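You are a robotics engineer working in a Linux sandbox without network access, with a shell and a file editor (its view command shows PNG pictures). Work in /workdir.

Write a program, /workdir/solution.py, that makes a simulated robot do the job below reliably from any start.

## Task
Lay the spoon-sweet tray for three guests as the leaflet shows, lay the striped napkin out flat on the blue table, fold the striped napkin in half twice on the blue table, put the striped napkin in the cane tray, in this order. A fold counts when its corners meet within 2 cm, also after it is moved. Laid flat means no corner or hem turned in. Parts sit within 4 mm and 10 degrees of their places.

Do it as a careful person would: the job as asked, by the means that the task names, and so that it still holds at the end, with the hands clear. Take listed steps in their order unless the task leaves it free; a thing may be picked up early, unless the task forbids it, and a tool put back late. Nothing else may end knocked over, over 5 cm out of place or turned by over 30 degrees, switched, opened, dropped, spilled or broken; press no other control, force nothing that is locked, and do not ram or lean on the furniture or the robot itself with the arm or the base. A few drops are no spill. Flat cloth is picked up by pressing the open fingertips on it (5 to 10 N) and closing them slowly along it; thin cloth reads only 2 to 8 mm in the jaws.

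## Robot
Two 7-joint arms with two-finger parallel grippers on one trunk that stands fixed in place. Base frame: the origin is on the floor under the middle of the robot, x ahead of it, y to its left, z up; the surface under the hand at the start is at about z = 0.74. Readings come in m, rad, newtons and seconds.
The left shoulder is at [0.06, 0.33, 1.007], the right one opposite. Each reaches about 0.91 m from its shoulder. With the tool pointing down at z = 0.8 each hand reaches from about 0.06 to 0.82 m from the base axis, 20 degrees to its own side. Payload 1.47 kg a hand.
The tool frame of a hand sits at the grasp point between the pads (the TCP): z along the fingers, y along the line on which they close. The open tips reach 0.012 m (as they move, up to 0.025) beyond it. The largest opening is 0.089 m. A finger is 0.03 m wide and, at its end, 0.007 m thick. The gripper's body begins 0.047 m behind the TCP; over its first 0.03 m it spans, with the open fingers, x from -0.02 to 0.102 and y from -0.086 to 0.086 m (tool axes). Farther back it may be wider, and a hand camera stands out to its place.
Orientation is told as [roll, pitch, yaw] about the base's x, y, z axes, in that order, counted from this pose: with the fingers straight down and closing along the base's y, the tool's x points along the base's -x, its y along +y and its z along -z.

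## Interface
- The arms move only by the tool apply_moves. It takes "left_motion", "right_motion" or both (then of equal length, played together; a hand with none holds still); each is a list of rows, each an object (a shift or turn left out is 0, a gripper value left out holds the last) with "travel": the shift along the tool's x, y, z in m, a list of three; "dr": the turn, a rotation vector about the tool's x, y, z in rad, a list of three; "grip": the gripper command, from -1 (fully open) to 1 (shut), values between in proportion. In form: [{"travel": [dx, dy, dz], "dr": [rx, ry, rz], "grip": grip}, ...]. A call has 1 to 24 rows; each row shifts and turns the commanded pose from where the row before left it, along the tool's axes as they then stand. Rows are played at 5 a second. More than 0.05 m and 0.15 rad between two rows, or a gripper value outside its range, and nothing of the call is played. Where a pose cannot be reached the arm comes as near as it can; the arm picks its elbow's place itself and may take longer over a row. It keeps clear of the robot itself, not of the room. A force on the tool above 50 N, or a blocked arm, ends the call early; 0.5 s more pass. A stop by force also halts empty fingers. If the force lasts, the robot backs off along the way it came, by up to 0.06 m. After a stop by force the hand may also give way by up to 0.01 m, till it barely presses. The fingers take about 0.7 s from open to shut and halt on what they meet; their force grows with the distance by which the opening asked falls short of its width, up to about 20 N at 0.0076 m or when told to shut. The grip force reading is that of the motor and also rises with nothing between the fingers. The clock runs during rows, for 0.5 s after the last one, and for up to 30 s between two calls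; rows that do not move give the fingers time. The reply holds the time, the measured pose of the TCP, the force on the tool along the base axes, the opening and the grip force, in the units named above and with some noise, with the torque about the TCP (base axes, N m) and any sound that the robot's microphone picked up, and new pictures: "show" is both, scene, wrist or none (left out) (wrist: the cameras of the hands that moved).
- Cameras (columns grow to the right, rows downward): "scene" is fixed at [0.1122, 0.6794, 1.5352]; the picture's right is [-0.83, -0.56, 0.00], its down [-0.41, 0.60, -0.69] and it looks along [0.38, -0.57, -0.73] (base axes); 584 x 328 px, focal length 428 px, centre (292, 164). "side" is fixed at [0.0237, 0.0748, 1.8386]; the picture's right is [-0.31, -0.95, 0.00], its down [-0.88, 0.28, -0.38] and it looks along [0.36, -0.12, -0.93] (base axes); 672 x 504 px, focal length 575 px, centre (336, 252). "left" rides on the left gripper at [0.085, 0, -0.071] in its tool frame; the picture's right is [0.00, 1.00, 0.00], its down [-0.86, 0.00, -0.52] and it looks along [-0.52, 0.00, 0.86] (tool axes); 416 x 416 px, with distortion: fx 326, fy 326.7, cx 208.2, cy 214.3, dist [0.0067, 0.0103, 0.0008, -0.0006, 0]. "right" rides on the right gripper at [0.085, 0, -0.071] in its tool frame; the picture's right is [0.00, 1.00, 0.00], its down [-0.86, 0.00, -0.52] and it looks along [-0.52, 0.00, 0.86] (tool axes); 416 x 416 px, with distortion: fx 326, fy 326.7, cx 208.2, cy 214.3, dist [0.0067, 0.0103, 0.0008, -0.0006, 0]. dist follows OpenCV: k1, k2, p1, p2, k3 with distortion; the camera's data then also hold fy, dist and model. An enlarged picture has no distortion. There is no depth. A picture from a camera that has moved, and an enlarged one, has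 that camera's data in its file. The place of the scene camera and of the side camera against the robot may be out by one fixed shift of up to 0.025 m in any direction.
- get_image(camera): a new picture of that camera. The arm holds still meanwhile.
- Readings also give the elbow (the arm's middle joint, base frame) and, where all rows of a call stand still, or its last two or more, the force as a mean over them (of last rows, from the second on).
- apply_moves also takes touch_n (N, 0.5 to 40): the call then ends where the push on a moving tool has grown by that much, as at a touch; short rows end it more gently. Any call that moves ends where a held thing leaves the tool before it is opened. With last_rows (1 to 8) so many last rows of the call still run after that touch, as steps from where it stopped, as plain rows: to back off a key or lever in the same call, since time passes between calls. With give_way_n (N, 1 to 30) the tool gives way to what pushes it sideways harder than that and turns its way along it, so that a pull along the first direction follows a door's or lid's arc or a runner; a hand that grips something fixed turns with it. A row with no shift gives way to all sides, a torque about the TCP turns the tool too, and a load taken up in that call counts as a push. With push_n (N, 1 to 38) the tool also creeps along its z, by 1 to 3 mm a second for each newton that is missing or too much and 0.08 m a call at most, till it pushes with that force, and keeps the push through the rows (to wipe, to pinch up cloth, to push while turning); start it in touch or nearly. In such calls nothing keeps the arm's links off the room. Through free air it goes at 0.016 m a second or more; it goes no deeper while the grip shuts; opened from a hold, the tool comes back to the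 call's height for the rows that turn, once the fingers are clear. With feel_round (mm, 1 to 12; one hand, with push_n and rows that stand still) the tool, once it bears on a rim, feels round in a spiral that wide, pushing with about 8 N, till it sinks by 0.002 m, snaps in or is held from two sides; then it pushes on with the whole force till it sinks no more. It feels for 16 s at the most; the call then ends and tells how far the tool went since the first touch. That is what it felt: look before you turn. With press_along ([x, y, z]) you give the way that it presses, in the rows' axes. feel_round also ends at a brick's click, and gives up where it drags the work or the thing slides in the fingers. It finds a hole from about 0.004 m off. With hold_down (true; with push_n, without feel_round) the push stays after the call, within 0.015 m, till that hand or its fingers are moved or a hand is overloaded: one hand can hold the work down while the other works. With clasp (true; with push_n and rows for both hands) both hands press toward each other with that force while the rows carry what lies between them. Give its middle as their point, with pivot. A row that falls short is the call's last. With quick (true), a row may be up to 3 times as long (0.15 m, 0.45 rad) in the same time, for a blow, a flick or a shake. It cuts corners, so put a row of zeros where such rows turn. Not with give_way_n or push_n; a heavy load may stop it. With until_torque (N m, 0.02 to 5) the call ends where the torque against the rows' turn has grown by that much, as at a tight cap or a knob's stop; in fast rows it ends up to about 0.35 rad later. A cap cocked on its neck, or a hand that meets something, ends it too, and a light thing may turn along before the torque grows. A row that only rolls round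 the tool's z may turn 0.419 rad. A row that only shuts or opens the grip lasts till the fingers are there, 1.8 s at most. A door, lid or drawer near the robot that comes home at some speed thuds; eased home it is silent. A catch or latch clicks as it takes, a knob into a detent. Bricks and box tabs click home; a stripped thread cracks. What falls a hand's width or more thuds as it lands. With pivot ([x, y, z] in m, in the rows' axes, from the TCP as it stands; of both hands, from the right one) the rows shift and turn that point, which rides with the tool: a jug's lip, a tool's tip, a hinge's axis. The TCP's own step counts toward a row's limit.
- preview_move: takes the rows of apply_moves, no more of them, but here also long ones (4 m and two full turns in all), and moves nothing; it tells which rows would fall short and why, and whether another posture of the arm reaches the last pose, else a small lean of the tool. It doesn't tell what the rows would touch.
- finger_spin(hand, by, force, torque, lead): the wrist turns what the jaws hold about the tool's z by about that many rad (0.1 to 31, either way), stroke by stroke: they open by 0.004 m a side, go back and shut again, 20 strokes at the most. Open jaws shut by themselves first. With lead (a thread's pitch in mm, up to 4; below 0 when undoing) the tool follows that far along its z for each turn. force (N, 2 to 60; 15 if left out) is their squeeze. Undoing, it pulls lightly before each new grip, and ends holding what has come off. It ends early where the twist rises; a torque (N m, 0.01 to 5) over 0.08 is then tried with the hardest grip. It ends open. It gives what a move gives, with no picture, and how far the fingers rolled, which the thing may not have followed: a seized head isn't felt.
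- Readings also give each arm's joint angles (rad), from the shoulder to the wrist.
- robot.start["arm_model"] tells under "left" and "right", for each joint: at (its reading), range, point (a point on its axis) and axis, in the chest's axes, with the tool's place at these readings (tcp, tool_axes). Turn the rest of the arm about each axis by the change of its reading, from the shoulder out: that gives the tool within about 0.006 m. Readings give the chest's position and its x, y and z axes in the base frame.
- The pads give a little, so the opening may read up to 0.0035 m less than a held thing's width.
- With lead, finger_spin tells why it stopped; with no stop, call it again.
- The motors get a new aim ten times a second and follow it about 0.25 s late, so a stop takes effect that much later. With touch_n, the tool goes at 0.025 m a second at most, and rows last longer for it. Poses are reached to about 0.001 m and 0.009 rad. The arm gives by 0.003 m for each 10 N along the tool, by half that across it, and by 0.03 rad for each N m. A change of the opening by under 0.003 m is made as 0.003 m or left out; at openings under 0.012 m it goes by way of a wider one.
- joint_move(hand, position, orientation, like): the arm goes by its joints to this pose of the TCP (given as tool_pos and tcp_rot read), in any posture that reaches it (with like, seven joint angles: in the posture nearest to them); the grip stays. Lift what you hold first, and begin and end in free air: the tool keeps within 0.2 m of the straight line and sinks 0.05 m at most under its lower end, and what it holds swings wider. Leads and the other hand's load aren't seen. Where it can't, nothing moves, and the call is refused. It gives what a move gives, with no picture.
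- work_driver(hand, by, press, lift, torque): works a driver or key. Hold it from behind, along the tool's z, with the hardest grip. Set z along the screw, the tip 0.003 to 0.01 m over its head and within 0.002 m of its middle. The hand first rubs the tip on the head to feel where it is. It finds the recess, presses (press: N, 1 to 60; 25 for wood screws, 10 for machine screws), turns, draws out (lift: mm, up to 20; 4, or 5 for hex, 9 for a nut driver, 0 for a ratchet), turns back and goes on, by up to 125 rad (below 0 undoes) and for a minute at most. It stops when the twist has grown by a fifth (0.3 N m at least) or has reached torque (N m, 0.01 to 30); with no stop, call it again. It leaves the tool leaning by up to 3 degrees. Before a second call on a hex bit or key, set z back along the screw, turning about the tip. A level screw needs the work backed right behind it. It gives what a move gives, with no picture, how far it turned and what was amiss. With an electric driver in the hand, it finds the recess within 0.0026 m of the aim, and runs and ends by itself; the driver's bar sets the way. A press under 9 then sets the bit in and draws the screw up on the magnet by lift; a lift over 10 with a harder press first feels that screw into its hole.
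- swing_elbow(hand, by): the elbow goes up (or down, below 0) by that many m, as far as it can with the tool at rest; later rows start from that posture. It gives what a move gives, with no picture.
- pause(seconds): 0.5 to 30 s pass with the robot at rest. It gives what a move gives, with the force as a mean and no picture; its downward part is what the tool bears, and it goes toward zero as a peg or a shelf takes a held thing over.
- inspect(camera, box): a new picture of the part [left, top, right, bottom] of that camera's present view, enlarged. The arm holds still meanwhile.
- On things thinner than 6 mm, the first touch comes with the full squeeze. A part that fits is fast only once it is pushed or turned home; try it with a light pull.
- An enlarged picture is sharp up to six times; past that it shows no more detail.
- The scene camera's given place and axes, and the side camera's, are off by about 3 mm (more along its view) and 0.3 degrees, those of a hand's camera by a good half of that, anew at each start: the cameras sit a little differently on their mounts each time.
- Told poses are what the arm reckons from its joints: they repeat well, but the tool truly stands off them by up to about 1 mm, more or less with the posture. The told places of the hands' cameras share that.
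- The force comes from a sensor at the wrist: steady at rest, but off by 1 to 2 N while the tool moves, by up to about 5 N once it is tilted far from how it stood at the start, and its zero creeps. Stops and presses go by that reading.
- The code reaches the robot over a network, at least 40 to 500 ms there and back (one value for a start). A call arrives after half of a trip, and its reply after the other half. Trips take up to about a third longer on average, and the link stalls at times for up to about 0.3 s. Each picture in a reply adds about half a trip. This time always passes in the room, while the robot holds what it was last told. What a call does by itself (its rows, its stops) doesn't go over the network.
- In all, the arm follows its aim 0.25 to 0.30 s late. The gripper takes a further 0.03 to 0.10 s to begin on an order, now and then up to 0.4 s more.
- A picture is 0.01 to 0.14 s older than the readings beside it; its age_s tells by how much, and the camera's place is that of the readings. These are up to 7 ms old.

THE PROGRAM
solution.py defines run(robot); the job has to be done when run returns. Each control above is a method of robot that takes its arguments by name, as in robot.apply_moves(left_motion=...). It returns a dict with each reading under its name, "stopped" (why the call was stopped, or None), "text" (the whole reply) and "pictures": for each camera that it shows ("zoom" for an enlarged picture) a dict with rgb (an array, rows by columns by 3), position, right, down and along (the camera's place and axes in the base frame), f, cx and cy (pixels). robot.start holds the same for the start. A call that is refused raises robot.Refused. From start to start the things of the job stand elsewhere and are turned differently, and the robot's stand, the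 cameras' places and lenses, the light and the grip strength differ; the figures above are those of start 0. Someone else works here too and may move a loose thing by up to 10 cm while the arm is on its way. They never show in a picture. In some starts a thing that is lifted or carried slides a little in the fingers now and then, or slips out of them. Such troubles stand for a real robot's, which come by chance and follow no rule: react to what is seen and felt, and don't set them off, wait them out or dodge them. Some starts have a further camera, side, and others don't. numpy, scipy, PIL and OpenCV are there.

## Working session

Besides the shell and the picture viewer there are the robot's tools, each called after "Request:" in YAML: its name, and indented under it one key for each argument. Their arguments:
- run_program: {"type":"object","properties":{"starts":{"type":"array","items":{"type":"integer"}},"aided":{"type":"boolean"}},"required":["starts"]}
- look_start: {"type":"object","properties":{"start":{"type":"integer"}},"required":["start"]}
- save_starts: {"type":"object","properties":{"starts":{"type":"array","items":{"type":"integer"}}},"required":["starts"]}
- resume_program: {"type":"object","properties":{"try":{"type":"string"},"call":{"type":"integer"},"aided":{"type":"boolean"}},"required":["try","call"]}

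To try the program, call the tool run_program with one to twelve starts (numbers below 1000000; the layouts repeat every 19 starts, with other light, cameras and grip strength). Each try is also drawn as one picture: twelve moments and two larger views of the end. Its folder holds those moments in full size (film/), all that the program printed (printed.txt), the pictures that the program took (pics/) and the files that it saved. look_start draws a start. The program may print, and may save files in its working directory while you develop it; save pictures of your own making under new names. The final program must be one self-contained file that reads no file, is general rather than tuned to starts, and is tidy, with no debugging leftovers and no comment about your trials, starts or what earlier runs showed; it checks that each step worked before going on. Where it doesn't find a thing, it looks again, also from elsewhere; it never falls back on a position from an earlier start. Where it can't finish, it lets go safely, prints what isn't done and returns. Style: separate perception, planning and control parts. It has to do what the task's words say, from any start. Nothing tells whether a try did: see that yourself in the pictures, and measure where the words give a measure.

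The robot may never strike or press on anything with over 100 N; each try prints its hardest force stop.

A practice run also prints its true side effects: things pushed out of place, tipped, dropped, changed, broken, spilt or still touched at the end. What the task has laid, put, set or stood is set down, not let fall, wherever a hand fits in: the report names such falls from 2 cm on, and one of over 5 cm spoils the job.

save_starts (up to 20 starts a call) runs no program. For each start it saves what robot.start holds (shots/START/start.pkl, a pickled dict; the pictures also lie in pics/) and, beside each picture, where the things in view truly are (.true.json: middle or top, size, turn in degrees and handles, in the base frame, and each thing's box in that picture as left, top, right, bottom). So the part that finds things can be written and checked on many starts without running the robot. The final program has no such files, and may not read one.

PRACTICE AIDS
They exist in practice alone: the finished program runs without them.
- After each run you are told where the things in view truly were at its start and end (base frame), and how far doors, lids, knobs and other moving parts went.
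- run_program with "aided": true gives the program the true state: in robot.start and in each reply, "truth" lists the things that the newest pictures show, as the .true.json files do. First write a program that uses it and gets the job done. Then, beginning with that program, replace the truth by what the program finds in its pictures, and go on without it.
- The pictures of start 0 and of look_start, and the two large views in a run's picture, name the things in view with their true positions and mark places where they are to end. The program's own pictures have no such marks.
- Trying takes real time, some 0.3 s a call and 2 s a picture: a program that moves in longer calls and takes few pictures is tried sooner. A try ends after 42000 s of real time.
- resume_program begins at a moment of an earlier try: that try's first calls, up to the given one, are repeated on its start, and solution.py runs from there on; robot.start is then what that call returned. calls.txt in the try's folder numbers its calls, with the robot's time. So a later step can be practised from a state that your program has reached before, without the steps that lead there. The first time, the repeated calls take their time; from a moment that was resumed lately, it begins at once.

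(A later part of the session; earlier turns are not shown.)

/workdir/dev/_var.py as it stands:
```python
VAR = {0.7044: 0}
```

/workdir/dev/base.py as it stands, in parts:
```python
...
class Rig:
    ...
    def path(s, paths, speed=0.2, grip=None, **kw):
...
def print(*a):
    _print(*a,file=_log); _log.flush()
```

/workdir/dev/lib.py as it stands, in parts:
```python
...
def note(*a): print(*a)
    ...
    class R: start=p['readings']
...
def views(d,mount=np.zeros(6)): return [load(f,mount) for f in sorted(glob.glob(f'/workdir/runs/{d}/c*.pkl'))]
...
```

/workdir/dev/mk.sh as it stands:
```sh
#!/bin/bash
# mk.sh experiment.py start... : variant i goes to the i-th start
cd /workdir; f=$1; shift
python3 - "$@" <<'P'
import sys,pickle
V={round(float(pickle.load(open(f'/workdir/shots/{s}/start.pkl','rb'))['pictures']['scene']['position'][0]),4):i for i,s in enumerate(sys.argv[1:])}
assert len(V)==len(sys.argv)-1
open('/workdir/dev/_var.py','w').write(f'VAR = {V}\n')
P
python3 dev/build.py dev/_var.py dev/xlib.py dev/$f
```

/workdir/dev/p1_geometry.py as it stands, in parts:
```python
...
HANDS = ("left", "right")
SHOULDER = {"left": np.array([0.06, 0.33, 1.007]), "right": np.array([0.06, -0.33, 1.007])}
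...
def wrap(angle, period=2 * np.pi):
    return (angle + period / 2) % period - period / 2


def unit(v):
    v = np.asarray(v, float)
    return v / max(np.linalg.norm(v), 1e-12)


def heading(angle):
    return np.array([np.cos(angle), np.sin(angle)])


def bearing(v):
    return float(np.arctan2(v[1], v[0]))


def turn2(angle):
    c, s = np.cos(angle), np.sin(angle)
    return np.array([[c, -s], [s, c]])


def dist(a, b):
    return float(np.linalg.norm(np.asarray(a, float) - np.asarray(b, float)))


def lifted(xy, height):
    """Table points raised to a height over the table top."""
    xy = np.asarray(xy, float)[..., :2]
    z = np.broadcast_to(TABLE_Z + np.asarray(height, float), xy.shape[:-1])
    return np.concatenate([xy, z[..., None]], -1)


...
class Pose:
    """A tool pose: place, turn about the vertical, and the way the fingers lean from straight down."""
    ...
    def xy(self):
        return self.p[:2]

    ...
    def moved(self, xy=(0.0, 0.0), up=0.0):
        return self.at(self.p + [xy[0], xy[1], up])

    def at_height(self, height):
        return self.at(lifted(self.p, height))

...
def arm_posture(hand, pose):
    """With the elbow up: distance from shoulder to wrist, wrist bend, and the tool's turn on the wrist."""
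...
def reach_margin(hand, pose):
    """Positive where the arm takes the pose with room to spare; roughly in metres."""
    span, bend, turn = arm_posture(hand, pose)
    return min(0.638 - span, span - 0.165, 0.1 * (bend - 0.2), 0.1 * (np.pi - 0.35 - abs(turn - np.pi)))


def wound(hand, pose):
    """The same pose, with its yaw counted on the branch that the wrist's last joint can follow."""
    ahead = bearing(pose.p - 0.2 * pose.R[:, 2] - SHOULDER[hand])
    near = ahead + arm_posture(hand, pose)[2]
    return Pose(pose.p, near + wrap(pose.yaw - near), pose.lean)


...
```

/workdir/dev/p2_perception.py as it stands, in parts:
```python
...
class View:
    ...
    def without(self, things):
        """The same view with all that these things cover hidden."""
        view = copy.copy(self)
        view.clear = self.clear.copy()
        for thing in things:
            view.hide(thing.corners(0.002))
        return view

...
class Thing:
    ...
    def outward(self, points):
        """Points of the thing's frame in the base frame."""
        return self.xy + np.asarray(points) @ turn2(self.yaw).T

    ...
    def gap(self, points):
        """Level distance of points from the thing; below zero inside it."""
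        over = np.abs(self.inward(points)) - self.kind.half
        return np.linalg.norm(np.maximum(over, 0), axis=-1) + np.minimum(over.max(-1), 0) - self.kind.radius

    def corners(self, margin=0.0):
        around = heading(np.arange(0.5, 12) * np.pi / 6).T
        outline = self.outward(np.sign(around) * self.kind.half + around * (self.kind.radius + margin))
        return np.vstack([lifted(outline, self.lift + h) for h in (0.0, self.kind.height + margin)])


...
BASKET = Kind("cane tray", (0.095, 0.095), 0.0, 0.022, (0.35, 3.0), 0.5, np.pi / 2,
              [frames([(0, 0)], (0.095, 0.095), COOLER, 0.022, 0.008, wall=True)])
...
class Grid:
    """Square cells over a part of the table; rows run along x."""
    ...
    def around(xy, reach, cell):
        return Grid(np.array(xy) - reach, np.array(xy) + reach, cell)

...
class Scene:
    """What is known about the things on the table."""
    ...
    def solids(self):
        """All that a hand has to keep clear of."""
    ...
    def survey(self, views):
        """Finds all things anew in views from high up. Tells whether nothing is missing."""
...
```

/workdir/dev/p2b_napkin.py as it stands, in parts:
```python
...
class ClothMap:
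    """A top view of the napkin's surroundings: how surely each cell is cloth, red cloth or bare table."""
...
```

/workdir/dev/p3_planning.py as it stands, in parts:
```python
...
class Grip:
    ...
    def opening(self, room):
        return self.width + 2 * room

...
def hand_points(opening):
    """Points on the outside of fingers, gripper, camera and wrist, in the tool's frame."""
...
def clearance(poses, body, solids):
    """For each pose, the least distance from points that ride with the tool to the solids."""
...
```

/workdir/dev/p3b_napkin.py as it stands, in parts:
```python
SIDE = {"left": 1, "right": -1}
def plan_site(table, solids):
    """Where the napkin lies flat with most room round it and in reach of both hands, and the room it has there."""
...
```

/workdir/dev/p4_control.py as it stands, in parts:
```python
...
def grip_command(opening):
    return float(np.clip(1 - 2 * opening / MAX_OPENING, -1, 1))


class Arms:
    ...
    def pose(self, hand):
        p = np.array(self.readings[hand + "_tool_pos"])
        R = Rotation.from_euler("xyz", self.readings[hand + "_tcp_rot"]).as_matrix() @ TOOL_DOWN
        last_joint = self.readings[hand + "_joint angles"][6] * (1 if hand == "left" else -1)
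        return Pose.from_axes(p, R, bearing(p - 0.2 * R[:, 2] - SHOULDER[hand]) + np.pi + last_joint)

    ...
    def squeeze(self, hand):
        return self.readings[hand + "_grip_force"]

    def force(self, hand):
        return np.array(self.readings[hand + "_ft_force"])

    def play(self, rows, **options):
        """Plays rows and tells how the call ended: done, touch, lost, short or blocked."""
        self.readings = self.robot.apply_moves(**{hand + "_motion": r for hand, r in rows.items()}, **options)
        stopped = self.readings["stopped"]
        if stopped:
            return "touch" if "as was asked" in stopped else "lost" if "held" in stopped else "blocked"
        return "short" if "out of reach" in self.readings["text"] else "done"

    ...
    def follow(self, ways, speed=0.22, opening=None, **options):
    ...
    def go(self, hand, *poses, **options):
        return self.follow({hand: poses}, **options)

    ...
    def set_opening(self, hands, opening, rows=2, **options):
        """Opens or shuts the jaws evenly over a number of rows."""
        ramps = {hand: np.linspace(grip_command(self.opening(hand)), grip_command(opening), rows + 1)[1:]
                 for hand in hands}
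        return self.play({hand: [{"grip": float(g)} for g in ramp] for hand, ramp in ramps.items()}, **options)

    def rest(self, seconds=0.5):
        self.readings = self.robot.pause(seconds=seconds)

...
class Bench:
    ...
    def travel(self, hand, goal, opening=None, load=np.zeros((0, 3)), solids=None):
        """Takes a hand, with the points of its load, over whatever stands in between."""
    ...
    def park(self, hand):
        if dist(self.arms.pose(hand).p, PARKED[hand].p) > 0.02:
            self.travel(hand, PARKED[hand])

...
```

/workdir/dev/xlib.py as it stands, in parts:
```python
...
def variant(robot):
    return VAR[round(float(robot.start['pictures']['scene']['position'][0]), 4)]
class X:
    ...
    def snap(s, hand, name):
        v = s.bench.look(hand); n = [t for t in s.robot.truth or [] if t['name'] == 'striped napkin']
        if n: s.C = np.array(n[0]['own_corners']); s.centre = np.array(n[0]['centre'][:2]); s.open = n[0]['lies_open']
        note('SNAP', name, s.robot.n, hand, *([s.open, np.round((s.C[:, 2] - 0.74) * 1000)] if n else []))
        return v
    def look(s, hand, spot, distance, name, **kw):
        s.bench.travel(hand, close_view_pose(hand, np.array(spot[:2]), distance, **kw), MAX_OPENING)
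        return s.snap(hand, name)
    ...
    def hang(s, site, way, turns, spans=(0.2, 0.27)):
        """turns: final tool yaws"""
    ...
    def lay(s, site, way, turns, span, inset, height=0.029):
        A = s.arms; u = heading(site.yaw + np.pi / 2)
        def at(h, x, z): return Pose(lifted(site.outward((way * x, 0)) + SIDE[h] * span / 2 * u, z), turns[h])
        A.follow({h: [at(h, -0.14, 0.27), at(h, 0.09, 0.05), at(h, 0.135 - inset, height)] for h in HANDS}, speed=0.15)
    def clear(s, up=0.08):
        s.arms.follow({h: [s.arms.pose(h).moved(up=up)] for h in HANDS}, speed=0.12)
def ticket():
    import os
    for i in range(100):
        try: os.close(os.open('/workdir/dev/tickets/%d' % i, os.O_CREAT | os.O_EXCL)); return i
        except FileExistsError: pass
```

View /workdir/v/a.png

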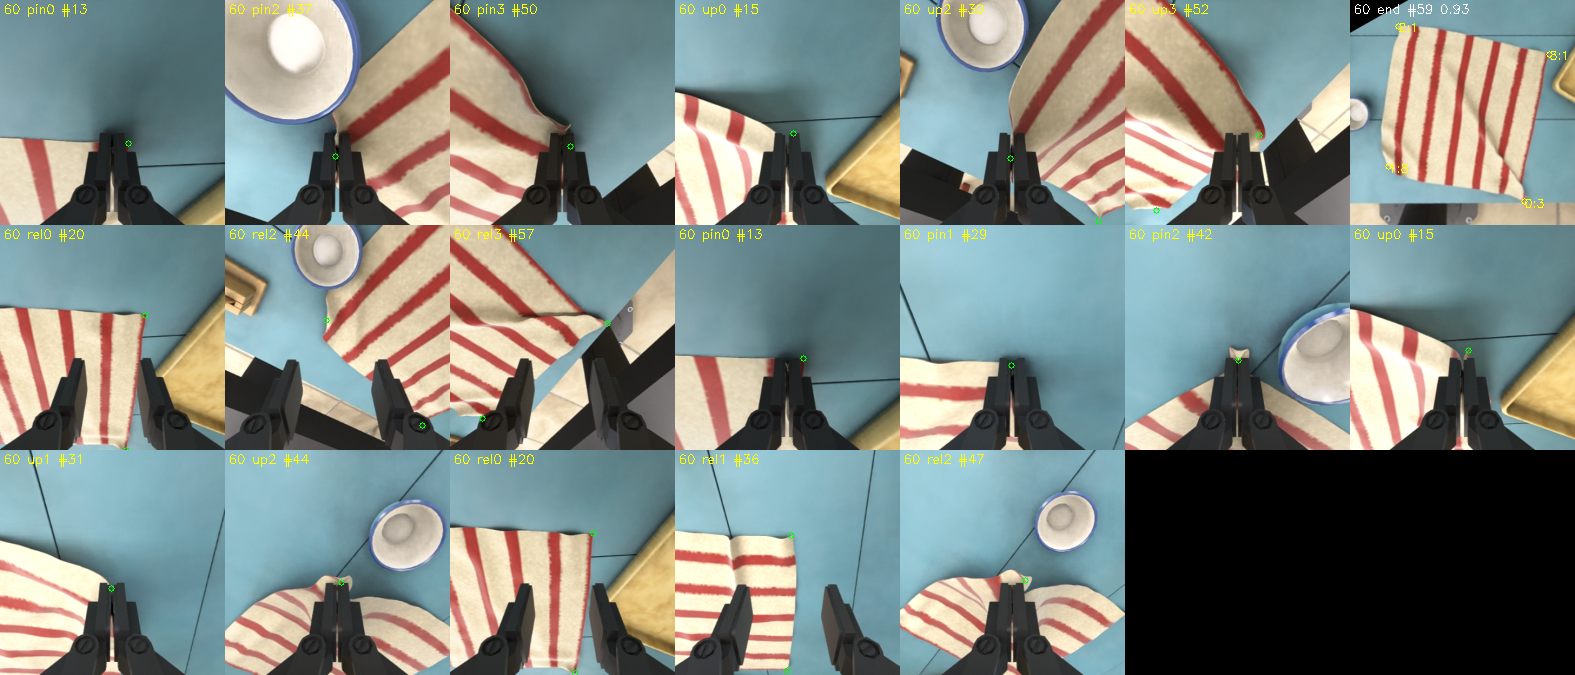

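```bash
cd /workdir; export OMP_NUM_THREADS=1
cat >> dev/p2b_napkin.py <<'E'


def cloth_outline(chart, near):
    """The outline of the patch of cloth that covers most of the ground near a point; None if there is none."""
    labels, _ = ndimage.label(ndimage.binary_opening(chart.cloth > 0.5, iterations=2))
    close = labels[(labels > 0) & (np.linalg.norm(chart.grid.xy - near, axis=-1) < 0.15)]
    if len(close) < 2000:
        return None
    mask = (labels == np.bincount(close).argmax()).astype(np.uint8)
    cells = max(cv2.findContours(mask, cv2.RETR_EXTERNAL, cv2.CHAIN_APPROX_NONE)[0], key=len)[:, 0, ::-1]
    return chart.grid.low + cells * chart.grid.cell


def quadrangle(outline):
    """The four outermost points of an outline, counterclockwise."""
    _, _, angle = cv2.minAreaRect(outline.astype(np.float32))
    return np.array([outline[(outline @ heading(np.radians(angle) + (k + 0.5) * np.pi / 2)).argmax()] for k in range(4)])
E
cat >> dev/p3b_napkin.py <<'E'


def plan_shift(basket, site, table, solids):
    """The shortest way to slide the cane tray well clear of the napkin's site."""
    shifts = [length * heading(angle) for length in np.arange(0.02, 0.3, 0.01) for angle in np.arange(-2.4, -0.4, 0.15)]

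    def room(shift):
        edge = np.vstack([Thing(BASKET, basket.xy + part * shift, basket.yaw).corners() for part in (0.5, 1.0)])
        return min(site.gap(edge[len(edge) // 2:]).min() - 0.05, 0.03 - table.gap(edge).max(),
                   0.66 - dist(basket.xy + shift, SHOULDER["right"][:2]),
                   *(solid.gap(edge).min() - 0.01 for solid in solids), 0.0)

    return max(shifts, key=room)


def rim_grasp(basket, shift):
    """The pose with the jaws astride a wall of the cane tray that is best in reach before and after a shift."""
    poses = [Pose(lifted(basket.xy + 0.092 * heading(basket.yaw + wall * np.pi / 2), 0.034),
                  basket.yaw + wall * np.pi / 2 + turn) for wall in (0, 1, 2, 3) for turn in (-np.pi / 2, np.pi / 2)]
    return max(poses, key=lambda pose: min(reach_margin("right", pose), reach_margin("right", pose.moved(shift)), 0.05)
               - 0.2 * pose.xy[1])
E
cat > dev/xlib2.py <<'E'

class Y(X):
    def slide_basket(s, shift):
        A, B, S = s.arms, s.bench, s.scene; P = rim_grasp(S.basket, shift)
        B.travel('right', P.at_height(0.08), 0.03); A.go('right', P, speed=0.1); A.set_opening(['right'], 0.0, rows=4)
        note('RIM', A.opening('right'))
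        A.go('right', A.pose('right').moved(shift), speed=0.1); A.set_opening(['right'], 0.025); A.go('right', A.pose('right').moved(up=0.06))
        S.basket.xy = S.basket.xy + shift
    def choose(s, hand, xy, yaw, later=(), w=0.04):
        def margin(y):
            first = wound(hand, Pose(lifted(xy, 0.025), y)); m = [np.pi - abs(arm_posture(hand, first)[2] - np.pi)]
            c = clearance([first], hand_points(w), s.scene.solids())[0]
            for p, turn in later:
                q = Pose(p, first.yaw + turn); m.append(np.pi - abs(arm_posture(hand, q)[2] - np.pi) if abs(wound(hand, q).yaw - q.yaw) < 1 else -1)
            return min(min(m), 1.0) + 0.01 * min(m) - 3 * (c < 0.003)
        return wound(hand, Pose(lifted(xy, 0.025), max((yaw, yaw + np.pi), key=margin)))
    def ramp(s, shifts, opening, rows, **kw):
        A = s.arms
        return A.play({h: [{'grip': float(g), 'travel': (A.pose(h).R.T @ np.append(d, 0) / rows).tolist()} for g in np.linspace(grip_command(A.opening(h)), grip_command(opening), rows + 1)[1:]] for h, d in shifts.items()}, **kw)
    def pinch(s, poses, opening=0.038, push=6, shifts=None):
        A = s.arms; shifts = shifts or {h: np.zeros(2) for h in poses}
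        for h, P in poses.items(): s.bench.travel(h, P.at_height(0.07), opening)
        A.follow({h: [P.at_height(0.034)] for h, P in poses.items()}, speed=0.12)
        for h, P in poses.items(): A.go(h, P.at_height(0.015), speed=0.02, touch_n=2)
        s.ramp(shifts, 0.0, 8, push_n=push)
        for k in range(3):
            todo = [h for h in poses if A.squeeze(h) < 10]
            if todo: A.set_opening(todo, 0.0, rows=3, push_n=push)
        note('PINCH', {h: A.opening(h) for h in poses})
        return all(A.opening(h) > 0.0006 for h in poses)
    def unpinch(s, shifts, w=0.038, push=3):
        for h in shifts: s.arms.go(h, s.arms.pose(h).at_height(0.015), speed=0.02, touch_n=2)
        s.ramp(shifts, w, 6, push_n=push)
    def quad(s, name, spot, d=0.45):
        v = s.look('right', spot, d, name); chart = ClothMap([v.without(s.scene.solids())], Grid.around(spot, 0.25, 0.001)); o = cloth_outline(chart, spot)
        q = quadrangle(o); note('QUAD', name, [round(dist(q[i], q[i - 1]) * 1000) for i in range(4)], 'corners apart', [round(dist(s.C[i, :2], s.C[j, :2]) * 1000) for i, j in ((0, 1), (1, 2), (2, 3), (3, 0), (0, 2), (1, 3))])
        return q
    def stretch(s, at, span, top, step=0.006):
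        A = s.arms; u = unit(at(span, 'left').xy - at(span, 'right').xy); A.rest(0.5); f0 = (A.force('right') - A.force('left'))[:2] @ u / 2; f = 0
        while span < top:
            span += step; A.follow({h: [at(span, h)] for h in HANDS}); f = (A.force('right') - A.force('left'))[:2] @ u / 2 - f0
            if f > 0.8: break
        note('SPAN', span, f); return span - 0.004
E
cat > dev/xc.py <<'E'
# tail dip at lay, fold lean, fold2 hands, transfer pinch
VS = [(0.0, 0.7, 1, 'a'), (0.008, 0.7, 2, 'b'), (0.008, 0.5, 1, 'c'), (0.0, 0.7, 2, 'a'), (0.008, 0.7, 1, 'b'), (0.004, 0.7, 1, 'a')]
def run(robot):
    x = Y(robot); B, A, S = x.bench, x.arms, x.scene; V = variant(robot); note('VARIANT', V); dip, lean, hands2, how = VS[V]; W = 0.038
    B.survey()
    others = [t for t in S.solids() if t is not S.basket]
    site, room = plan_site(S.table, others); shift = plan_shift(S.basket, site, S.table, others); note('SITE', site.xy, site.yaw, room, shift)
    x.slide_basket(shift)
    x.look('right', (0.47, -0.15), 0.45, 'start')
    x.look('right', x.C[0], 0.22, 'c0a', slant=0.25); x.look('right', x.C[0], 0.22, 'c0b', slant=-0.1)
    c0 = x.C[0, :2]; e = unit(c0 - x.centre); f, u = heading(site.yaw), heading(site.yaw + np.pi / 2)
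    P = x.choose('right', c0 - 0.007 * e, bearing(e), [(lifted(site.outward((0, -0.13)), 0.1), 1.2)])
    if not x.pinch({'right': P}, 0.036): return
    A.go('right', P.at_height(0.05), Pose(lifted(P.xy + turn2(1.35) @ e * 0.2, 0.05), P.yaw + 0.6), speed=0.12)
    x.look('left', x.C[3], 0.27, 'drag', slant=0.25)
    c3 = x.C[3, :2]; a = unit(A.pose('right').xy - c3); b = turn2(np.pi / 2) @ a; turn = wrap(bearing(-u) - bearing(a))
    Q = x.choose('left', c3 + 0.024 * a + 0.008 * b, bearing(b), [(lifted(site.outward((0, 0.13)), 0.1), turn)])
    if not x.pinch({'left': Q}, W, shifts={'left': a * W / 2}): x.snap('left', 'miss3'); return
    turns = {'right': P.yaw + 1.2, 'left': Q.yaw + turn}; way = -1
    def spread(spans):
        span = x.hang(site, way, turns, spans)
        def at(h, p, z, sp): return Pose(lifted(site.outward((way * p, 0)) + SIDE[h] * sp / 2 * u, z), turns[h])
        A.follow({h: [at(h, -0.14, 0.27, span), at(h, 0.09, 0.06, span), at(h, 0.127, 0.042, span), at(h, 0.127, 0.029, span - 2 * dip)] for h in HANDS}, speed=0.15)
        x.unpinch({h: SIDE[h] * u * (W / 2 + dip) for h in HANDS}); x.clear(); B.park('left')
    spread((0.18, 0.26)); x.quad('pass1', site.xy)
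    for rep in range(3):
        if x.open < 0.6: return
        if rep > 0 and x.open > 0.96: break
        way = -way; iL, iR = sorted((1, 2) if rep % 2 == 0 else (0, 3), key=lambda i: -x.C[i, 1]); K = {'left': x.C[iL, :2], 'right': x.C[iR, :2]}
        uu = unit(K['left'] - K['right']); body = turn2(np.pi / 2) @ uu * way; turn = wrap(bearing(u) - bearing(uu))
        poses = {h: x.choose(h, K[h] - 0.024 * SIDE[h] * uu + 0.008 * body, bearing(body), [(lifted(site.outward((e * 0.13, SIDE[h] * 0.13)), 0.1), turn) for e in (-1, 1)]) for h in HANDS}
        B.travel('right', poses['right'].at_height(0.1), W)
        if not x.pinch(poses, W, shifts={h: -SIDE[h] * uu * W / 2 for h in HANDS}): x.snap('left', 'missL'); x.snap('right', 'missR'); return
        turns = {h: poses[h].yaw + turn for h in HANDS}
        spread((0.17, 0.22)); x.quad('pass%d' % (rep + 2), site.xy)
    # fold 1
    C = x.C[:, :2]; order = np.argsort(-C @ u); L, R = C[order[:2]], C[order[2:]]; M = {'left': L.mean(0), 'right': R.mean(0)}; uu = unit(M['left'] - M['right']); ff = turn2(-np.pi / 2) @ uu
    poses = {h: x.choose(h, M[h] - 0.008 * SIDE[h] * uu, bearing(uu)) for h in HANDS}
    B.travel('right', poses['right'].at_height(0.1), 0.04)
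    if not x.pinch(poses, 0.04): return
    mid = (poses['left'].xy + poses['right'].xy) / 2; span = dist(poses['left'].xy, poses['right'].xy)
    def at(sp, h, p=-0.085, z=0.17, l=0.0): return Pose(lifted(mid - p * ff + SIDE[h] * sp / 2 * uu, z), poses[h].yaw, ff * l)
    A.follow({h: [at(span - 0.004, h, 0, 0.17), at(span - 0.004, h)] for h in HANDS}, speed=0.12); x.snap('right', 'hangf1')
    span -= 0.002
    A.follow({h: [at(span, h, -0.075, 0.14, 0.1), at(span, h, 0.05, 0.05, lean), at(span, h, 0.075, 0.008 + 0.025 * np.cos(lean), lean)] for h in HANDS}, speed=0.12)
    x.snap('right', 'downf1'); A.set_opening(HANDS, 0.012, rows=3)
    A.follow({h: [A.pose(h).moved(-ff * 0.03, 0.02), A.pose(h).moved(-ff * 0.04, 0.1)] for h in HANDS}, speed=0.1); B.park('left')
    q = x.quad('fold1', mid, 0.42)
    # fold 2
    order = np.argsort(-q @ ff); F, N = q[order[:2]].mean(0), q[order[2:]].mean(0); mid = (F + N) / 2; ff = unit(F - N); uu = turn2(np.pi / 2) @ ff
    if hands2 == 1: poses = {'right': x.choose('right', mid, bearing(ff))}
    else: poses = {'right': wound('right', Pose(lifted(F - 0.004 * ff, 0.025), bearing(ff) + np.pi)), 'left': wound('left', Pose(lifted(N + 0.004 * ff, 0.025), bearing(ff)))}
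    B.travel('right', poses['right'].at_height(0.1), 0.044)
    if not x.pinch(poses, 0.044, push=8): return
    def at(h, p=-0.085, z=0.17, l=0.0): return Pose(lifted(poses[h].xy - (p - 0.03) * uu, z), poses[h].yaw, uu * l)
    A.follow({h: [at(h, 0.03), at(h)] for h in poses}, speed=0.12); x.snap('right', 'hangf2')
    A.follow({h: [at(h, -0.075, 0.14, 0.1), at(h, 0.05, 0.05, lean), at(h, 0.075, 0.01 + 0.025 * np.cos(lean), lean)] for h in poses}, speed=0.12)
    x.snap('right', 'downf2'); A.set_opening(list(poses), 0.014, rows=3)
    A.follow({h: [A.pose(h).moved(-uu * 0.03, 0.02), A.pose(h).moved(-uu * 0.04, 0.1)] for h in poses}, speed=0.1); B.park('left')
    x.slide_basket(-shift)
    q = x.quad('fold2', mid, 0.32)
    # transfer
    order = np.argsort(q @ uu); spine = q[order[:2]].mean(0); body = unit(q[order[2:]].mean(0) - spine)
    inset, yaw = {'a': (0.006, np.pi / 2), 'b': (0.026, np.pi / 2), 'c': (0.012, 0.0)}[how]
    K = S.basket; d = min((heading(K.yaw + k * np.pi / 2) for k in range(4)), key=lambda d: -d @ body); turn = wrap(bearing(d) - bearing(body))
    P = x.choose('right', spine + inset * body, bearing(body) + yaw, [(lifted(K.xy, 0.1), turn)])
    if not x.pinch({'right': P}, 0.044, push=8): return
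    x.snap('right', 'pinT'); l = lean * (how != 'c') * 0.7
    def at(p, z, l=0.0): return Pose(lifted(K.xy - p * d, z), P.yaw + turn, d * l)
    A.go('right', P.moved(body * 0.05).at_height(0.12), P.moved(body * 0.07).at_height(0.2), at(-0.075, 0.2), speed=0.12); x.snap('right', 'hangT')
    A.go('right', at(-0.07, 0.15), at(0.04, 0.06, l), at(0.055 + 0.02 * np.sin(l), 0.018 + 0.025 * np.cos(l), l), speed=0.1); x.snap('right', 'downT')
    A.set_opening(['right'], 0.018, rows=3); A.go('right', A.pose('right').moved(-d * 0.012, 0.03), A.pose('right').moved(-d * 0.02, 0.1), speed=0.1)
    x.look('right', K.xy, 0.32, 'end'); note('END', [round(dist(x.C[i, :2], x.C[j, :2]) * 1000) for i, j in ((0, 1), (1, 2), (2, 3), (3, 0), (0, 2), (1, 3))])
E
sed -i 's#dev/xlib.py dev/\$f#dev/xlib.py dev/xlib2.py dev/$f#' dev/mk.sh; dev/mk.sh xc.py 3 22 17 36 11 6; python3 - <<'E'
import sys,time; sys.path.insert(0,'dev')
from lib import *
for d in ('011_start117','015_start131','015_start144','015_start139'):
    S=Scene(); S.survey(views(d)[:10]); others = [t for t in S.solids() if t is not S.basket]
    site, room = plan_site(S.table, others); t=time.time(); shift = plan_shift(S.basket, site, S.table, others); P=rim_grasp(S.basket,shift); print(site.xy,site.yaw,room,S.basket.xy,shift,P.p,P.yaw,time.time()-t)
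E
```

```text
[ 0.484 -0.172] 0.09999999999999987 0.07200002050399783 [ 0.5197 -0.4036] [-0.0204 -0.0876] [ 0.5978 -0.4522  0.774 ] 4.15571814607188 0.15736985206604004
[ 0.436 -0.276] 0.2499999999999999 0.10632641389002007 [ 0.3969 -0.4468] [-0.0505 -0.0863] [ 0.3754 -0.5363  0.774 ] 2.9067747566632818 0.15602993965148926
[ 0.388 -0.344] 0.34999999999999976 0.058000000953674344 [ 0.3441 -0.5502] [ 0.0064 -0.0898] [ 0.3617 -0.6405  0.774 ] 3.3333209933197177 0.1630547046661377
[ 0.544 -0.252] 0.5499999999999997 0.045640680511352213 [ 0.6095 -0.4671] [-0.0159 -0.0682] [ 0.6429 -0.5528  0.774 ] 3.512647262174654 0.15950751304626465
```

```bash
cd /workdir; ls -d runs/02*; tail -3 dev/_var.py; grep -c "def slide_basket" solution.py
```

```text
runs/020_start60
VAR = {0.2157: 0, 0.8021: 1, 0.7814: 2, 0.6951: 3, 0.2953: 4, 0.5144: 5}
1
```

Request:
run_program:
  starts: [3,22,17,36,11,6]
  aided: true

```text
start 3: the program ran to its end; ended at 283 s after 133 calls; force stops 0; side effects: none; picture: runs/021_start3/film.png
truly, at the start (base frame, m): serving tray middle [0.547, 0.307, 0.761], turned 179.0 degrees; guest glass middle [0.61, 0.615, 0.778], turned 96.0 degrees; sweet dish middle [0.35, 0.436, 0.756], turned -75.0 degrees; sweet fork middle [0.354, 0.165, 0.8], turned -87.0 degrees; guest glass middle [0.472, 0.483, 0.778], turned -132.0 degrees; sweet dish middle [0.442, 0.066, 0.756], turned 164.0 degrees; sweet fork middle [0.355, 0.141, 0.8], turned -87.0 degrees; guest glass middle [0.466, 0.592, 0.778], turned 16.0 degrees; sweet dish middle [0.344, 0.267, 0.756], turned 86.0 degrees; sweet fork middle [0.362, 0.117, 0.8], turned -87.0 degrees; fig sweet jar middle [0.541, 0.13, 0.774], turned 20.0 degrees; striped napkin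 middle [0.555, -0.143, 0.757], its own corners [[0.453, -0.093, 0.741], [0.492, -0.126, 0.74], [0.652, -0.169, 0.741], [0.611, -0.056, 0.744]], 31% lying open; blue table top [0.655, 0.05, 0.74], turned 90.0 degrees; cane tray top [0.518, -0.403, 0.745], turned 58.0 degrees; fork block middle [0.358, 0.141, 0.757], turned -87.0 degrees
truly, at the end (base frame, m): serving tray middle [0.547, 0.307, 0.761], turned 179.0 degrees; guest glass middle [0.61, 0.615, 0.778], turned 96.0 degrees; sweet dish middle [0.35, 0.436, 0.756], turned -75.0 degrees; sweet fork middle [0.354, 0.165, 0.8], turned -87.0 degrees; guest glass middle [0.472, 0.483, 0.778], turned -132.0 degrees; sweet dish middle [0.442, 0.066, 0.756], turned 164.0 degrees; sweet fork middle [0.355, 0.141, 0.8], turned -87.0 degrees; guest glass middle [0.466, 0.592, 0.778], turned 16.0 degrees; sweet dish middle [0.344, 0.267, 0.756], turned 86.0 degrees; sweet fork middle [0.362, 0.117, 0.8], turned -87.0 degrees; fig sweet jar middle [0.541, 0.13, 0.774], turned 20.0 degrees; striped napkin middle [0.511, -0.36, 0.759], its own corners [[0.482, -0.24, 0.741], [0.597, -0.394, 0.75], [0.587, -0.406, 0.745], [0.488, -0.227, 0.753]], 33% lying open; blue table top [0.655, 0.05, 0.74], turned 90.0 degrees; cane tray top [0.515, -0.403, 0.745], turned 58.0 degrees; cane tray middle [0.515, -0.403, 0.751], turned -122.0 degrees

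start 22: the program ran to its end; ended at 283 s after 110 calls; force stops 0; side effects: none; picture: runs/021_start22/film.png
truly, at the start (base frame, m): serving tray middle [0.547, 0.307, 0.761], turned 179.0 degrees; guest glass middle [0.61, 0.615, 0.778], turned 96.0 degrees; sweet dish middle [0.35, 0.436, 0.756], turned -75.0 degrees; sweet fork middle [0.354, 0.165, 0.8], turned -87.0 degrees; guest glass middle [0.472, 0.483, 0.778], turned -132.0 degrees; sweet dish middle [0.442, 0.066, 0.756], turned 164.0 degrees; sweet fork middle [0.355, 0.141, 0.8], turned -87.0 degrees; guest glass middle [0.466, 0.592, 0.778], turned 16.0 degrees; sweet dish middle [0.344, 0.267, 0.756], turned 86.0 degrees; sweet fork middle [0.362, 0.117, 0.8], turned -87.0 degrees; fig sweet jar middle [0.541, 0.13, 0.774], turned 20.0 degrees; striped napkin middle [0.555, -0.143, 0.757], its own corners [[0.453, -0.093, 0.741], [0.492, -0.126, 0.74], [0.652, -0.169, 0.741], [0.611, -0.056, 0.744]], 31% lying open; blue table top [0.655, 0.05, 0.74], turned 90.0 degrees; cane tray top [0.518, -0.403, 0.745], turned 58.0 degrees; fork block middle [0.358, 0.141, 0.757], turned -87.0 degrees; leaflet middle [0.847, 0.203, 0.873], turned -81.0 degrees
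truly, at the end (base frame, m): serving tray middle [0.547, 0.307, 0.761], turned 179.0 degrees; guest glass middle [0.61, 0.615, 0.778], turned 96.0 degrees; sweet dish middle [0.35, 0.436, 0.756], turned -75.0 degrees; sweet fork middle [0.354, 0.165, 0.8], turned -87.0 degrees; guest glass middle [0.472, 0.483, 0.778], turned -132.0 degrees; sweet dish middle [0.442, 0.066, 0.756], turned 164.0 degrees; sweet fork middle [0.355, 0.141, 0.8], turned -87.0 degrees; guest glass middle [0.466, 0.592, 0.778], turned 16.0 degrees; sweet dish middle [0.344, 0.267, 0.756], turned 86.0 degrees; sweet fork middle [0.362, 0.117, 0.8], turned -87.0 degrees; fig sweet jar middle [0.541, 0.13, 0.774], turned 20.0 degrees; striped napkin middle [0.607, -0.131, 0.752], its own corners [[0.572, -0.282, 0.758], [0.637, -0.231, 0.745], [0.575, -0.015, 0.741], [0.544, -0.049, 0.741]], 32% lying open; blue table top [0.655, 0.05, 0.74], turned 90.0 degrees; cane tray top [0.509, -0.492, 0.745], turned 59.0 degrees

start 17: the program ran to its end; ended at 225 s after 103 calls; force stops 0; side effects: none; picture: runs/021_start17/film.png
truly, at the start (base frame, m): serving tray middle [0.507, 0.156, 0.761], turned -95.0 degrees; guest glass middle [0.638, 0.519, 0.778], turned -131.0 degrees; sweet dish middle [0.284, 0.322, 0.756], turned -142.0 degrees; sweet fork middle [0.256, 0.06, 0.8], turned -107.0 degrees; guest glass middle [0.552, 0.442, 0.778], turned 3.0 degrees; sweet dish middle [0.427, 0.437, 0.756], turned -121.0 degrees; sweet fork middle [0.249, 0.037, 0.8], turned -107.0 degrees; guest glass middle [0.383, 0.543, 0.778], turned 5.0 degrees; sweet dish middle [0.269, 0.227, 0.756], turned 175.0 degrees; sweet fork middle [0.247, 0.013, 0.8], turned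 -107.0 degrees; fig sweet jar middle [0.368, 0.13, 0.774], turned 1.0 degrees; striped napkin middle [0.403, -0.171, 0.755], its own corners [[0.322, -0.084, 0.741], [0.347, -0.138, 0.741], [0.49, -0.233, 0.741], [0.5, -0.122, 0.741]], 31% lying open; blue table top [0.555, 0.0, 0.74], turned 90.0 degrees; cane tray top [0.396, -0.445, 0.745], turned 76.0 degrees; fork block middle [0.251, 0.036, 0.757], turned -107.0 degrees; leaflet middle [0.745, 0.095, 0.873], turned -90.0 degrees
truly, at the end (base frame, m): serving tray middle [0.507, 0.156, 0.761], turned -95.0 degrees; guest glass middle [0.638, 0.519, 0.778], turned -131.0 degrees; sweet dish middle [0.284, 0.322, 0.756], turned -142.0 degrees; sweet fork middle [0.256, 0.06, 0.8], turned -107.0 degrees; guest glass middle [0.552, 0.442, 0.778], turned 3.0 degrees; sweet dish middle [0.427, 0.437, 0.756], turned -121.0 degrees; sweet fork middle [0.249, 0.037, 0.8], turned -107.0 degrees; guest glass middle [0.383, 0.543, 0.778], turned 5.0 degrees; sweet dish middle [0.269, 0.227, 0.756], turned 175.0 degrees; sweet fork middle [0.247, 0.013, 0.8], turned -107.0 degrees; fig sweet jar middle [0.368, 0.13, 0.774], turned 1.0 degrees; striped napkin middle [0.568, -0.202, 0.754], its own corners [[0.579, -0.315, 0.741], [0.621, -0.277, 0.741], [0.571, -0.137, 0.743], [0.48, -0.194, 0.747]], 30% lying open; blue table top [0.555, 0.0, 0.74], turned 90.0 degrees; cane tray top [0.339, -0.562, 0.745], turned 76.0 degrees

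start 36: the program ran to its end; ended at 170 s after 66 calls; force stops 0; side effects: none; picture: runs/021_start36/film.png
truly, at the start (base frame, m): serving tray middle [0.507, 0.156, 0.761], turned -95.0 degrees; guest glass middle [0.638, 0.519, 0.778], turned -131.0 degrees; sweet dish middle [0.284, 0.322, 0.756], turned -142.0 degrees; sweet fork middle [0.256, 0.06, 0.8], turned -107.0 degrees; guest glass middle [0.552, 0.442, 0.778], turned 3.0 degrees; sweet dish middle [0.427, 0.437, 0.756], turned -121.0 degrees; sweet fork middle [0.249, 0.037, 0.8], turned -107.0 degrees; guest glass middle [0.383, 0.543, 0.778], turned 5.0 degrees; sweet dish middle [0.269, 0.227, 0.756], turned 175.0 degrees; sweet fork middle [0.247, 0.013, 0.8], turned -107.0 degrees; fig sweet jar middle [0.368, 0.13, 0.774], turned 1.0 degrees; striped napkin middle [0.403, -0.171, 0.755], its own corners [[0.322, -0.084, 0.741], [0.347, -0.137, 0.741], [0.49, -0.233, 0.741], [0.5, -0.122, 0.741]], 31% lying open; blue table top [0.555, 0.0, 0.74], turned 90.0 degrees; cane tray top [0.397, -0.445, 0.745], turned 77.0 degrees; fork block middle [0.251, 0.036, 0.757], turned -107.0 degrees; cane tray middle [0.397, -0.445, 0.751], turned -103.0 degrees
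truly, at the end (base frame, m): serving tray middle [0.507, 0.156, 0.761], turned -95.0 degrees; guest glass middle [0.638, 0.519, 0.778], turned -131.0 degrees; sweet dish middle [0.284, 0.322, 0.756], turned -142.0 degrees; sweet fork middle [0.256, 0.06, 0.8], turned -107.0 degrees; guest glass middle [0.552, 0.442, 0.778], turned 3.0 degrees; sweet dish middle [0.427, 0.437, 0.756], turned -121.0 degrees; sweet fork middle [0.249, 0.037, 0.8], turned -107.0 degrees; guest glass middle [0.383, 0.543, 0.778], turned 5.0 degrees; sweet dish middle [0.269, 0.227, 0.756], turned 175.0 degrees; sweet fork middle [0.247, 0.013, 0.8], turned -107.0 degrees; fig sweet jar middle [0.368, 0.13, 0.774], turned 1.0 degrees; striped napkin middle [0.575, -0.188, 0.753], its own corners [[0.611, -0.337, 0.758], [0.586, -0.215, 0.74], [0.517, -0.141, 0.741], [0.505, -0.148, 0.742]], 31% lying open; blue table top [0.555, 0.0, 0.74], turned 90.0 degrees; cane tray top [0.345, -0.532, 0.745], turned 77.0 degrees; cane tray middle [0.345, -0.532, 0.751], turned -103.0 degrees

start 11: the program ran to its end; ended at 146 s after 63 calls; force stops 0; side effects: none; picture: runs/021_start11/film.png
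truly, at the start (base frame, m): serving tray middle [0.482, 0.072, 0.761], turned 94.0 degrees; guest glass middle [0.336, 0.218, 0.778], turned 171.0 degrees; sweet dish middle [0.223, 0.32, 0.756], turned 101.0 degrees; sweet fork middle [0.287, -0.017, 0.8], turned -121.0 degrees; guest glass middle [0.441, 0.291, 0.778], turned -178.0 degrees; sweet dish middle [0.2, 0.152, 0.756], turned 153.0 degrees; sweet fork middle [0.275, -0.037, 0.8], turned -121.0 degrees; guest glass middle [0.612, 0.31, 0.778], turned 138.0 degrees; sweet dish middle [0.249, -0.154, 0.756], turned 73.0 degrees; sweet fork middle [0.267, -0.061, 0.8], turned -121.0 degrees; fig sweet jar middle [0.335, 0.07, 0.774], turned -103.0 degrees; striped napkin middle [0.431, -0.24, 0.755], its own corners [[0.339, -0.176, 0.741], [0.362, -0.22, 0.741], [0.525, -0.277, 0.741], [0.466, -0.127, 0.741]], 35% lying open; blue table top [0.555, -0.1, 0.74], turned 90.0 degrees; cane tray top [0.342, -0.549, 0.745], turned 101.0 degrees; fork block middle [0.277, -0.039, 0.757], turned -121.0 degrees; leaflet middle [0.734, 0.01, 0.873], turned -100.0 degrees
truly, at the end (base frame, m): serving tray middle [0.482, 0.072, 0.761], turned 94.0 degrees; guest glass middle [0.336, 0.218, 0.778], turned 171.0 degrees; sweet dish middle [0.223, 0.32, 0.756], turned 101.0 degrees; sweet fork middle [0.287, -0.017, 0.8], turned -121.0 degrees; guest glass middle [0.441, 0.291, 0.778], turned -178.0 degrees; sweet dish middle [0.2, 0.152, 0.756], turned 153.0 degrees; sweet fork middle [0.275, -0.037, 0.8], turned -121.0 degrees; guest glass middle [0.612, 0.31, 0.778], turned 138.0 degrees; sweet dish middle [0.249, -0.154, 0.756], turned 73.0 degrees; sweet fork middle [0.267, -0.061, 0.8], turned -121.0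 degrees; fig sweet jar middle [0.335, 0.07, 0.774], turned -103.0 degrees; striped napkin middle [0.534, -0.23, 0.755], its own corners [[0.545, -0.368, 0.754], [0.543, -0.32, 0.741], [0.44, -0.167, 0.741], [0.432, -0.197, 0.741]], 27% lying open; blue table top [0.555, -0.1, 0.74], turned 90.0 degrees; cane tray top [0.348, -0.64, 0.745], turned 101.0 degrees

start 6: the program ran to its end; ended at 131 s after 62 calls; force stops 0; side effects: none; picture: runs/021_start6/film.png
truly, at the start (base frame, m): serving tray middle [0.587, 0.133, 0.761], turned 97.0 degrees; guest glass middle [0.51, 0.386, 0.778], turned 24.0 degrees; sweet dish middle [0.587, 0.474, 0.756], turned -128.0 degrees; sweet fork middle [0.392, 0.166, 0.8], turned -74.0 degrees; guest glass middle [0.688, 0.409, 0.778], turned 110.0 degrees; sweet dish middle [0.481, 0.522, 0.756], turned 177.0 degrees; sweet fork middle [0.398, 0.143, 0.8], turned -74.0 degrees; guest glass middle [0.674, 0.534, 0.778], turned 107.0 degrees; sweet dish middle [0.405, 0.371, 0.756], turned 119.0 degrees; sweet fork middle [0.41, 0.121, 0.8], turned -74.0 degrees; fig sweet jar middle [0.358, -0.063, 0.774], turned -71.0 degrees; striped napkin middle [0.524, -0.186, 0.754], its own corners [[0.444, -0.099, 0.741], [0.47, -0.148, 0.741], [0.616, -0.259, 0.741], [0.63, -0.158, 0.741]], 31% lying open; blue table top [0.705, 0.0, 0.74], turned 90.0 degrees; cane tray top [0.61, -0.466, 0.745], turned 111.0 degrees; fork block middle [0.401, 0.143, 0.757], turned -74.0 degrees
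truly, at the end (base frame, m): serving tray middle [0.587, 0.133, 0.761], turned 97.0 degrees; guest glass middle [0.51, 0.386, 0.778], turned 24.0 degrees; sweet dish middle [0.587, 0.474, 0.756], turned -128.0 degrees; sweet fork middle [0.392, 0.166, 0.8], turned -74.0 degrees; guest glass middle [0.688, 0.409, 0.778], turned 110.0 degrees; sweet dish middle [0.481, 0.522, 0.756], turned 177.0 degrees; sweet fork middle [0.398, 0.143, 0.8], turned -74.0 degrees; guest glass middle [0.674, 0.534, 0.778], turned 107.0 degrees; sweet dish middle [0.405, 0.371, 0.756], turned 119.0 degrees; sweet fork middle [0.41, 0.121, 0.8], turned -74.0 degrees; fig sweet jar middle [0.358, -0.063, 0.774], turned -71.0 degrees; striped napkin middle [0.607, -0.088, 0.754], its own corners [[0.669, -0.226, 0.747], [0.663, -0.121, 0.74], [0.541, -0.1, 0.741], [0.564, -0.051, 0.747]], 35% lying open; blue table top [0.705, 0.0, 0.74], turned 90.0 degrees; cane tray top [0.588, -0.523, 0.745], turned 112.0 degrees; cane tray middle [0.588, -0.523, 0.751], turned -68.0 degrees
```

```bash
cd /workdir; for d in runs/021_*; do echo $d $(grep -h "VARIANT\|PINCH\|SPAN\|Error\|RIM" $d/log.txt | tr '\n' ' ' | sed "s/PINCH//g; s/'//g") ; grep -h "SNAP pass\|QUAD f\|END" $d/log.txt | tr '\n' ';'; echo; done; grep -B14 -A8 "SPAN" runs/021_start6/log.txt | cut -c1-200 | head -50
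```

```text
runs/021_start11 VARIANT 4 RIM 0.0048 {right: 0.002} {left: 0.002} SPAN 0.204 1.7087
SNAP pass1 63 right 0.27 [14.  1.  1.  1.];
runs/021_start17 VARIANT 2 RIM 0.0048 {right: 0.0021} {left: 0.0021} SPAN 0.228 1.0668 {left: 0.0021, right: 0.0021} SPAN 0.178 8.9326 {left: 0.0023, right: 0.0021} SPAN 0.178 8.546
SNAP pass1 67 right 0.78 [3. 8. 1. 1.];SNAP pass2 85 right 0.74 [6. 5. 1. 4.];SNAP pass3 103 right 0.3 [1. 1. 3. 7.];
runs/021_start22 VARIANT 1 RIM 0.0047 {right: 0.002} {left: 0.002} SPAN 0.212 2.0349 {left: 0.0045, right: 0.002} SPAN 0.202 3.577 {left: 0.0032, right: 0.002} SPAN 0.202 2.7562
SNAP pass1 62 right 0.79 [5. 4. 1. 1.];SNAP pass2 86 right 0.76 [8. 4. 1. 1.];SNAP pass3 110 right 0.32 [18.  5.  1.  1.];
runs/021_start3 VARIANT 0 RIM 0.0047 {right: 0.002} {left: 0.002} SPAN 0.212 2.3932 {left: 0.002, right: 0.002} SPAN 0.202 3.0747 {left: 0.002, right: 0.002} {right: 0.0027} RIM 0.0051 {right: 0.002}
SNAP pass1 62 right 0.96 [3. 1. 1. 1.];SNAP pass2 83 right 0.98 [7. 1. 1. 2.];QUAD fold1 [280, 136, 275, 133] corners apart [5, 277, 9, 272, 281, 268];QUAD fold2 [136, 142, 138, 116] corners apart [16, 37, 39, 7, 42, 21];END [192, 16, 205, 14, 196, 199];
runs/021_start36 VARIANT 3 RIM 0.0048 {right: 0.002} {left: 0.0044} SPAN 0.196 0.872
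SNAP pass1 66 right 0.31 [18.  0.  1.  2.];
runs/021_start6 VARIANT 5 RIM 0.0048 {right: 0.0019} {left: 0.0085} SPAN 0.204 1.4886
SNAP pass1 62 right 0.35 [7. 0. 1. 7.];
  #43 t89/157  R P(0.2742 -0.2048 h0.0479 y2.91 l-0.00,-0.00) F[0.2,-0.2,0.2] w0.0019 g22
  #44 t95/182 travel<look L P(0.6278 -0.1558 h0.1756 y2.43 l0.15,-0.12) F[-0.4,0.4,0.1] w0.0888 g0
  #45 pic left look<snap<look [[0.269,-0.203,0.774],[0.369,-0.164,0.741],[0.542,-0.22,0.741],[0.494,-0.119,0.741]] 0.34
SNAP drag 45 left 0.34 [34.  1.  1.  1.]
  #46 t98/196 travel<pinch L P(0.4746 -0.1357 h0.0698 y1.94 l0.01,-0.01) F[-0.2,0.3,-0.2] w0.0385 g0
  #47 t99/201 pinch L P(0.4749 -0.1351 h0.0343 y1.95 l-0.00,0.00) F[-0.2,0.5,-0.1] w0.0385 g0
  #48 t100/208 pinch L P(0.4752 -0.1357 h0.0264 y1.94 l-0.00,0.00) F[-0.5,0.4,1.4] w0.0385 g0 touch
  #49 t102/224 ramp<pinch L P(0.4588 -0.1430 h0.0268 y1.94 l0.00,-0.00) F[1.2,0.6,6.0] w0.0085 g22
PINCH {'left': 0.0085}
  #50 t107/249 hang<spread L P(0.6180 -0.0837 h0.3080 y3.50 l0.28,0.16) F[-0.4,0.1,0.2] w0.0022 g10 R P(0.6891 -0.2510 h0.3146 y3.47 l0.29,0.15) F[0.3,-0.5,-0.6] w0.0019 g22 left hand out of reach, ap
  #51 t108/256 rest<hang<spread L P(0.6179 -0.0836 h0.3079 y3.50 l0.28,0.16) F[-0.3,0.2,0.1] w0.0022 g9 R P(0.6886 -0.2514 h0.3149 y3.47 l0.29,0.15) F[0.2,-0.6,-0.4] w0.0019 g22
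  #52 t109/262 hang<spread L P(0.6183 -0.0836 h0.3088 y3.51 l0.28,0.15) F[-0.1,0.2,-0.1] w0.0022 g9 R P(0.7048 -0.2508 h0.3180 y3.49 l0.30,0.17) F[0.2,-0.3,0.0] w0.0019 g22 left hand out of reach, app
  #53 t110/268 hang<spread L P(0.6200 -0.0822 h0.3106 y3.54 l0.28,0.16) F[-0.2,-0.2,0.2] w0.0022 g9 R P(0.7141 -0.2521 h0.3192 y3.50 l0.30,0.17) F[0.0,-0.4,-0.6] w0.0019 g22 left hand out of reach, ap
  #54 t111/274 hang<spread L P(0.6228 -0.0794 h0.3150 y3.59 l0.30,0.16) F[0.5,-0.9,0.2] w0.0030 g10 R P(0.7232 -0.2578 h0.3189 y3.52 l0.31,0.16) F[-1.0,0.6,-0.7] w0.0019 g22 left hand out of reach, ap
SPAN 0.204 1.4886
  #55 t112/281 spread L P(0.6215 -0.0792 h0.3099 y3.60 l0.27,0.14) F[0.4,-0.4,0.0] w0.0030 g10 R P(0.7214 -0.2585 h0.3029 y3.52 l0.20,0.11) F[-0.4,0.3,-0.8] w0.0019 g22 left hand out of reach, approa.
  #56 t114/299 unpinch<spread L P(0.6213 -0.0791 h0.2772 y3.60 l0.27,0.14) F[1.1,-1.7,0.7] w0.0030 g10 touch
  #57 t120/335 unpinch<spread R P(0.7210 -0.2569 h0.2120 y3.52 l0.20,0.11) F[-0.7,0.7,-0.2] w0.0019 g22 touch
  #58 t122/342 ramp<unpinch<spread L P(0.6121 -0.0571 h0.2706 y3.61 l0.27,0.14) F[-0.3,0.3,0.0] w0.0381 g0 R P(0.7330 -0.2775 h0.2079 y3.52 l0.20,0.11) F[0.1,-0.4,-0.5] w0.0385 g0
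  #59 t123/344 clear<spread L P(0.6125 -0.0577 h0.3509 y3.61 l0.27,0.14) F[-0.2,0.1,-0.2] w0.0381 g0 R P(0.7329 -0.2772 h0.2875 y3.52 l0.21,0.12) F[0.1,-0.5,-0.3] w0.0385 g0
  #60 t129/347 travel<park<spread L P(0.2507 0.6211 h0.3609 y4.10 l-0.00,-0.00) F[-0.2,0.2,0.0] w0.0381 g0
  #61 t131/349 travel<look<quad R P(0.5332 -0.2430 h0.3528 y3.33 l0.33,0.06) F[0.3,-0.5,-0.4] w0.0888 g0
  #62 pic right look<snap<look [[0.669,-0.226,0.747],[0.663,-0.121,0.74],[0.541,-0.1,0.741],[0.564,-0.051,0.747]] 0.35
```

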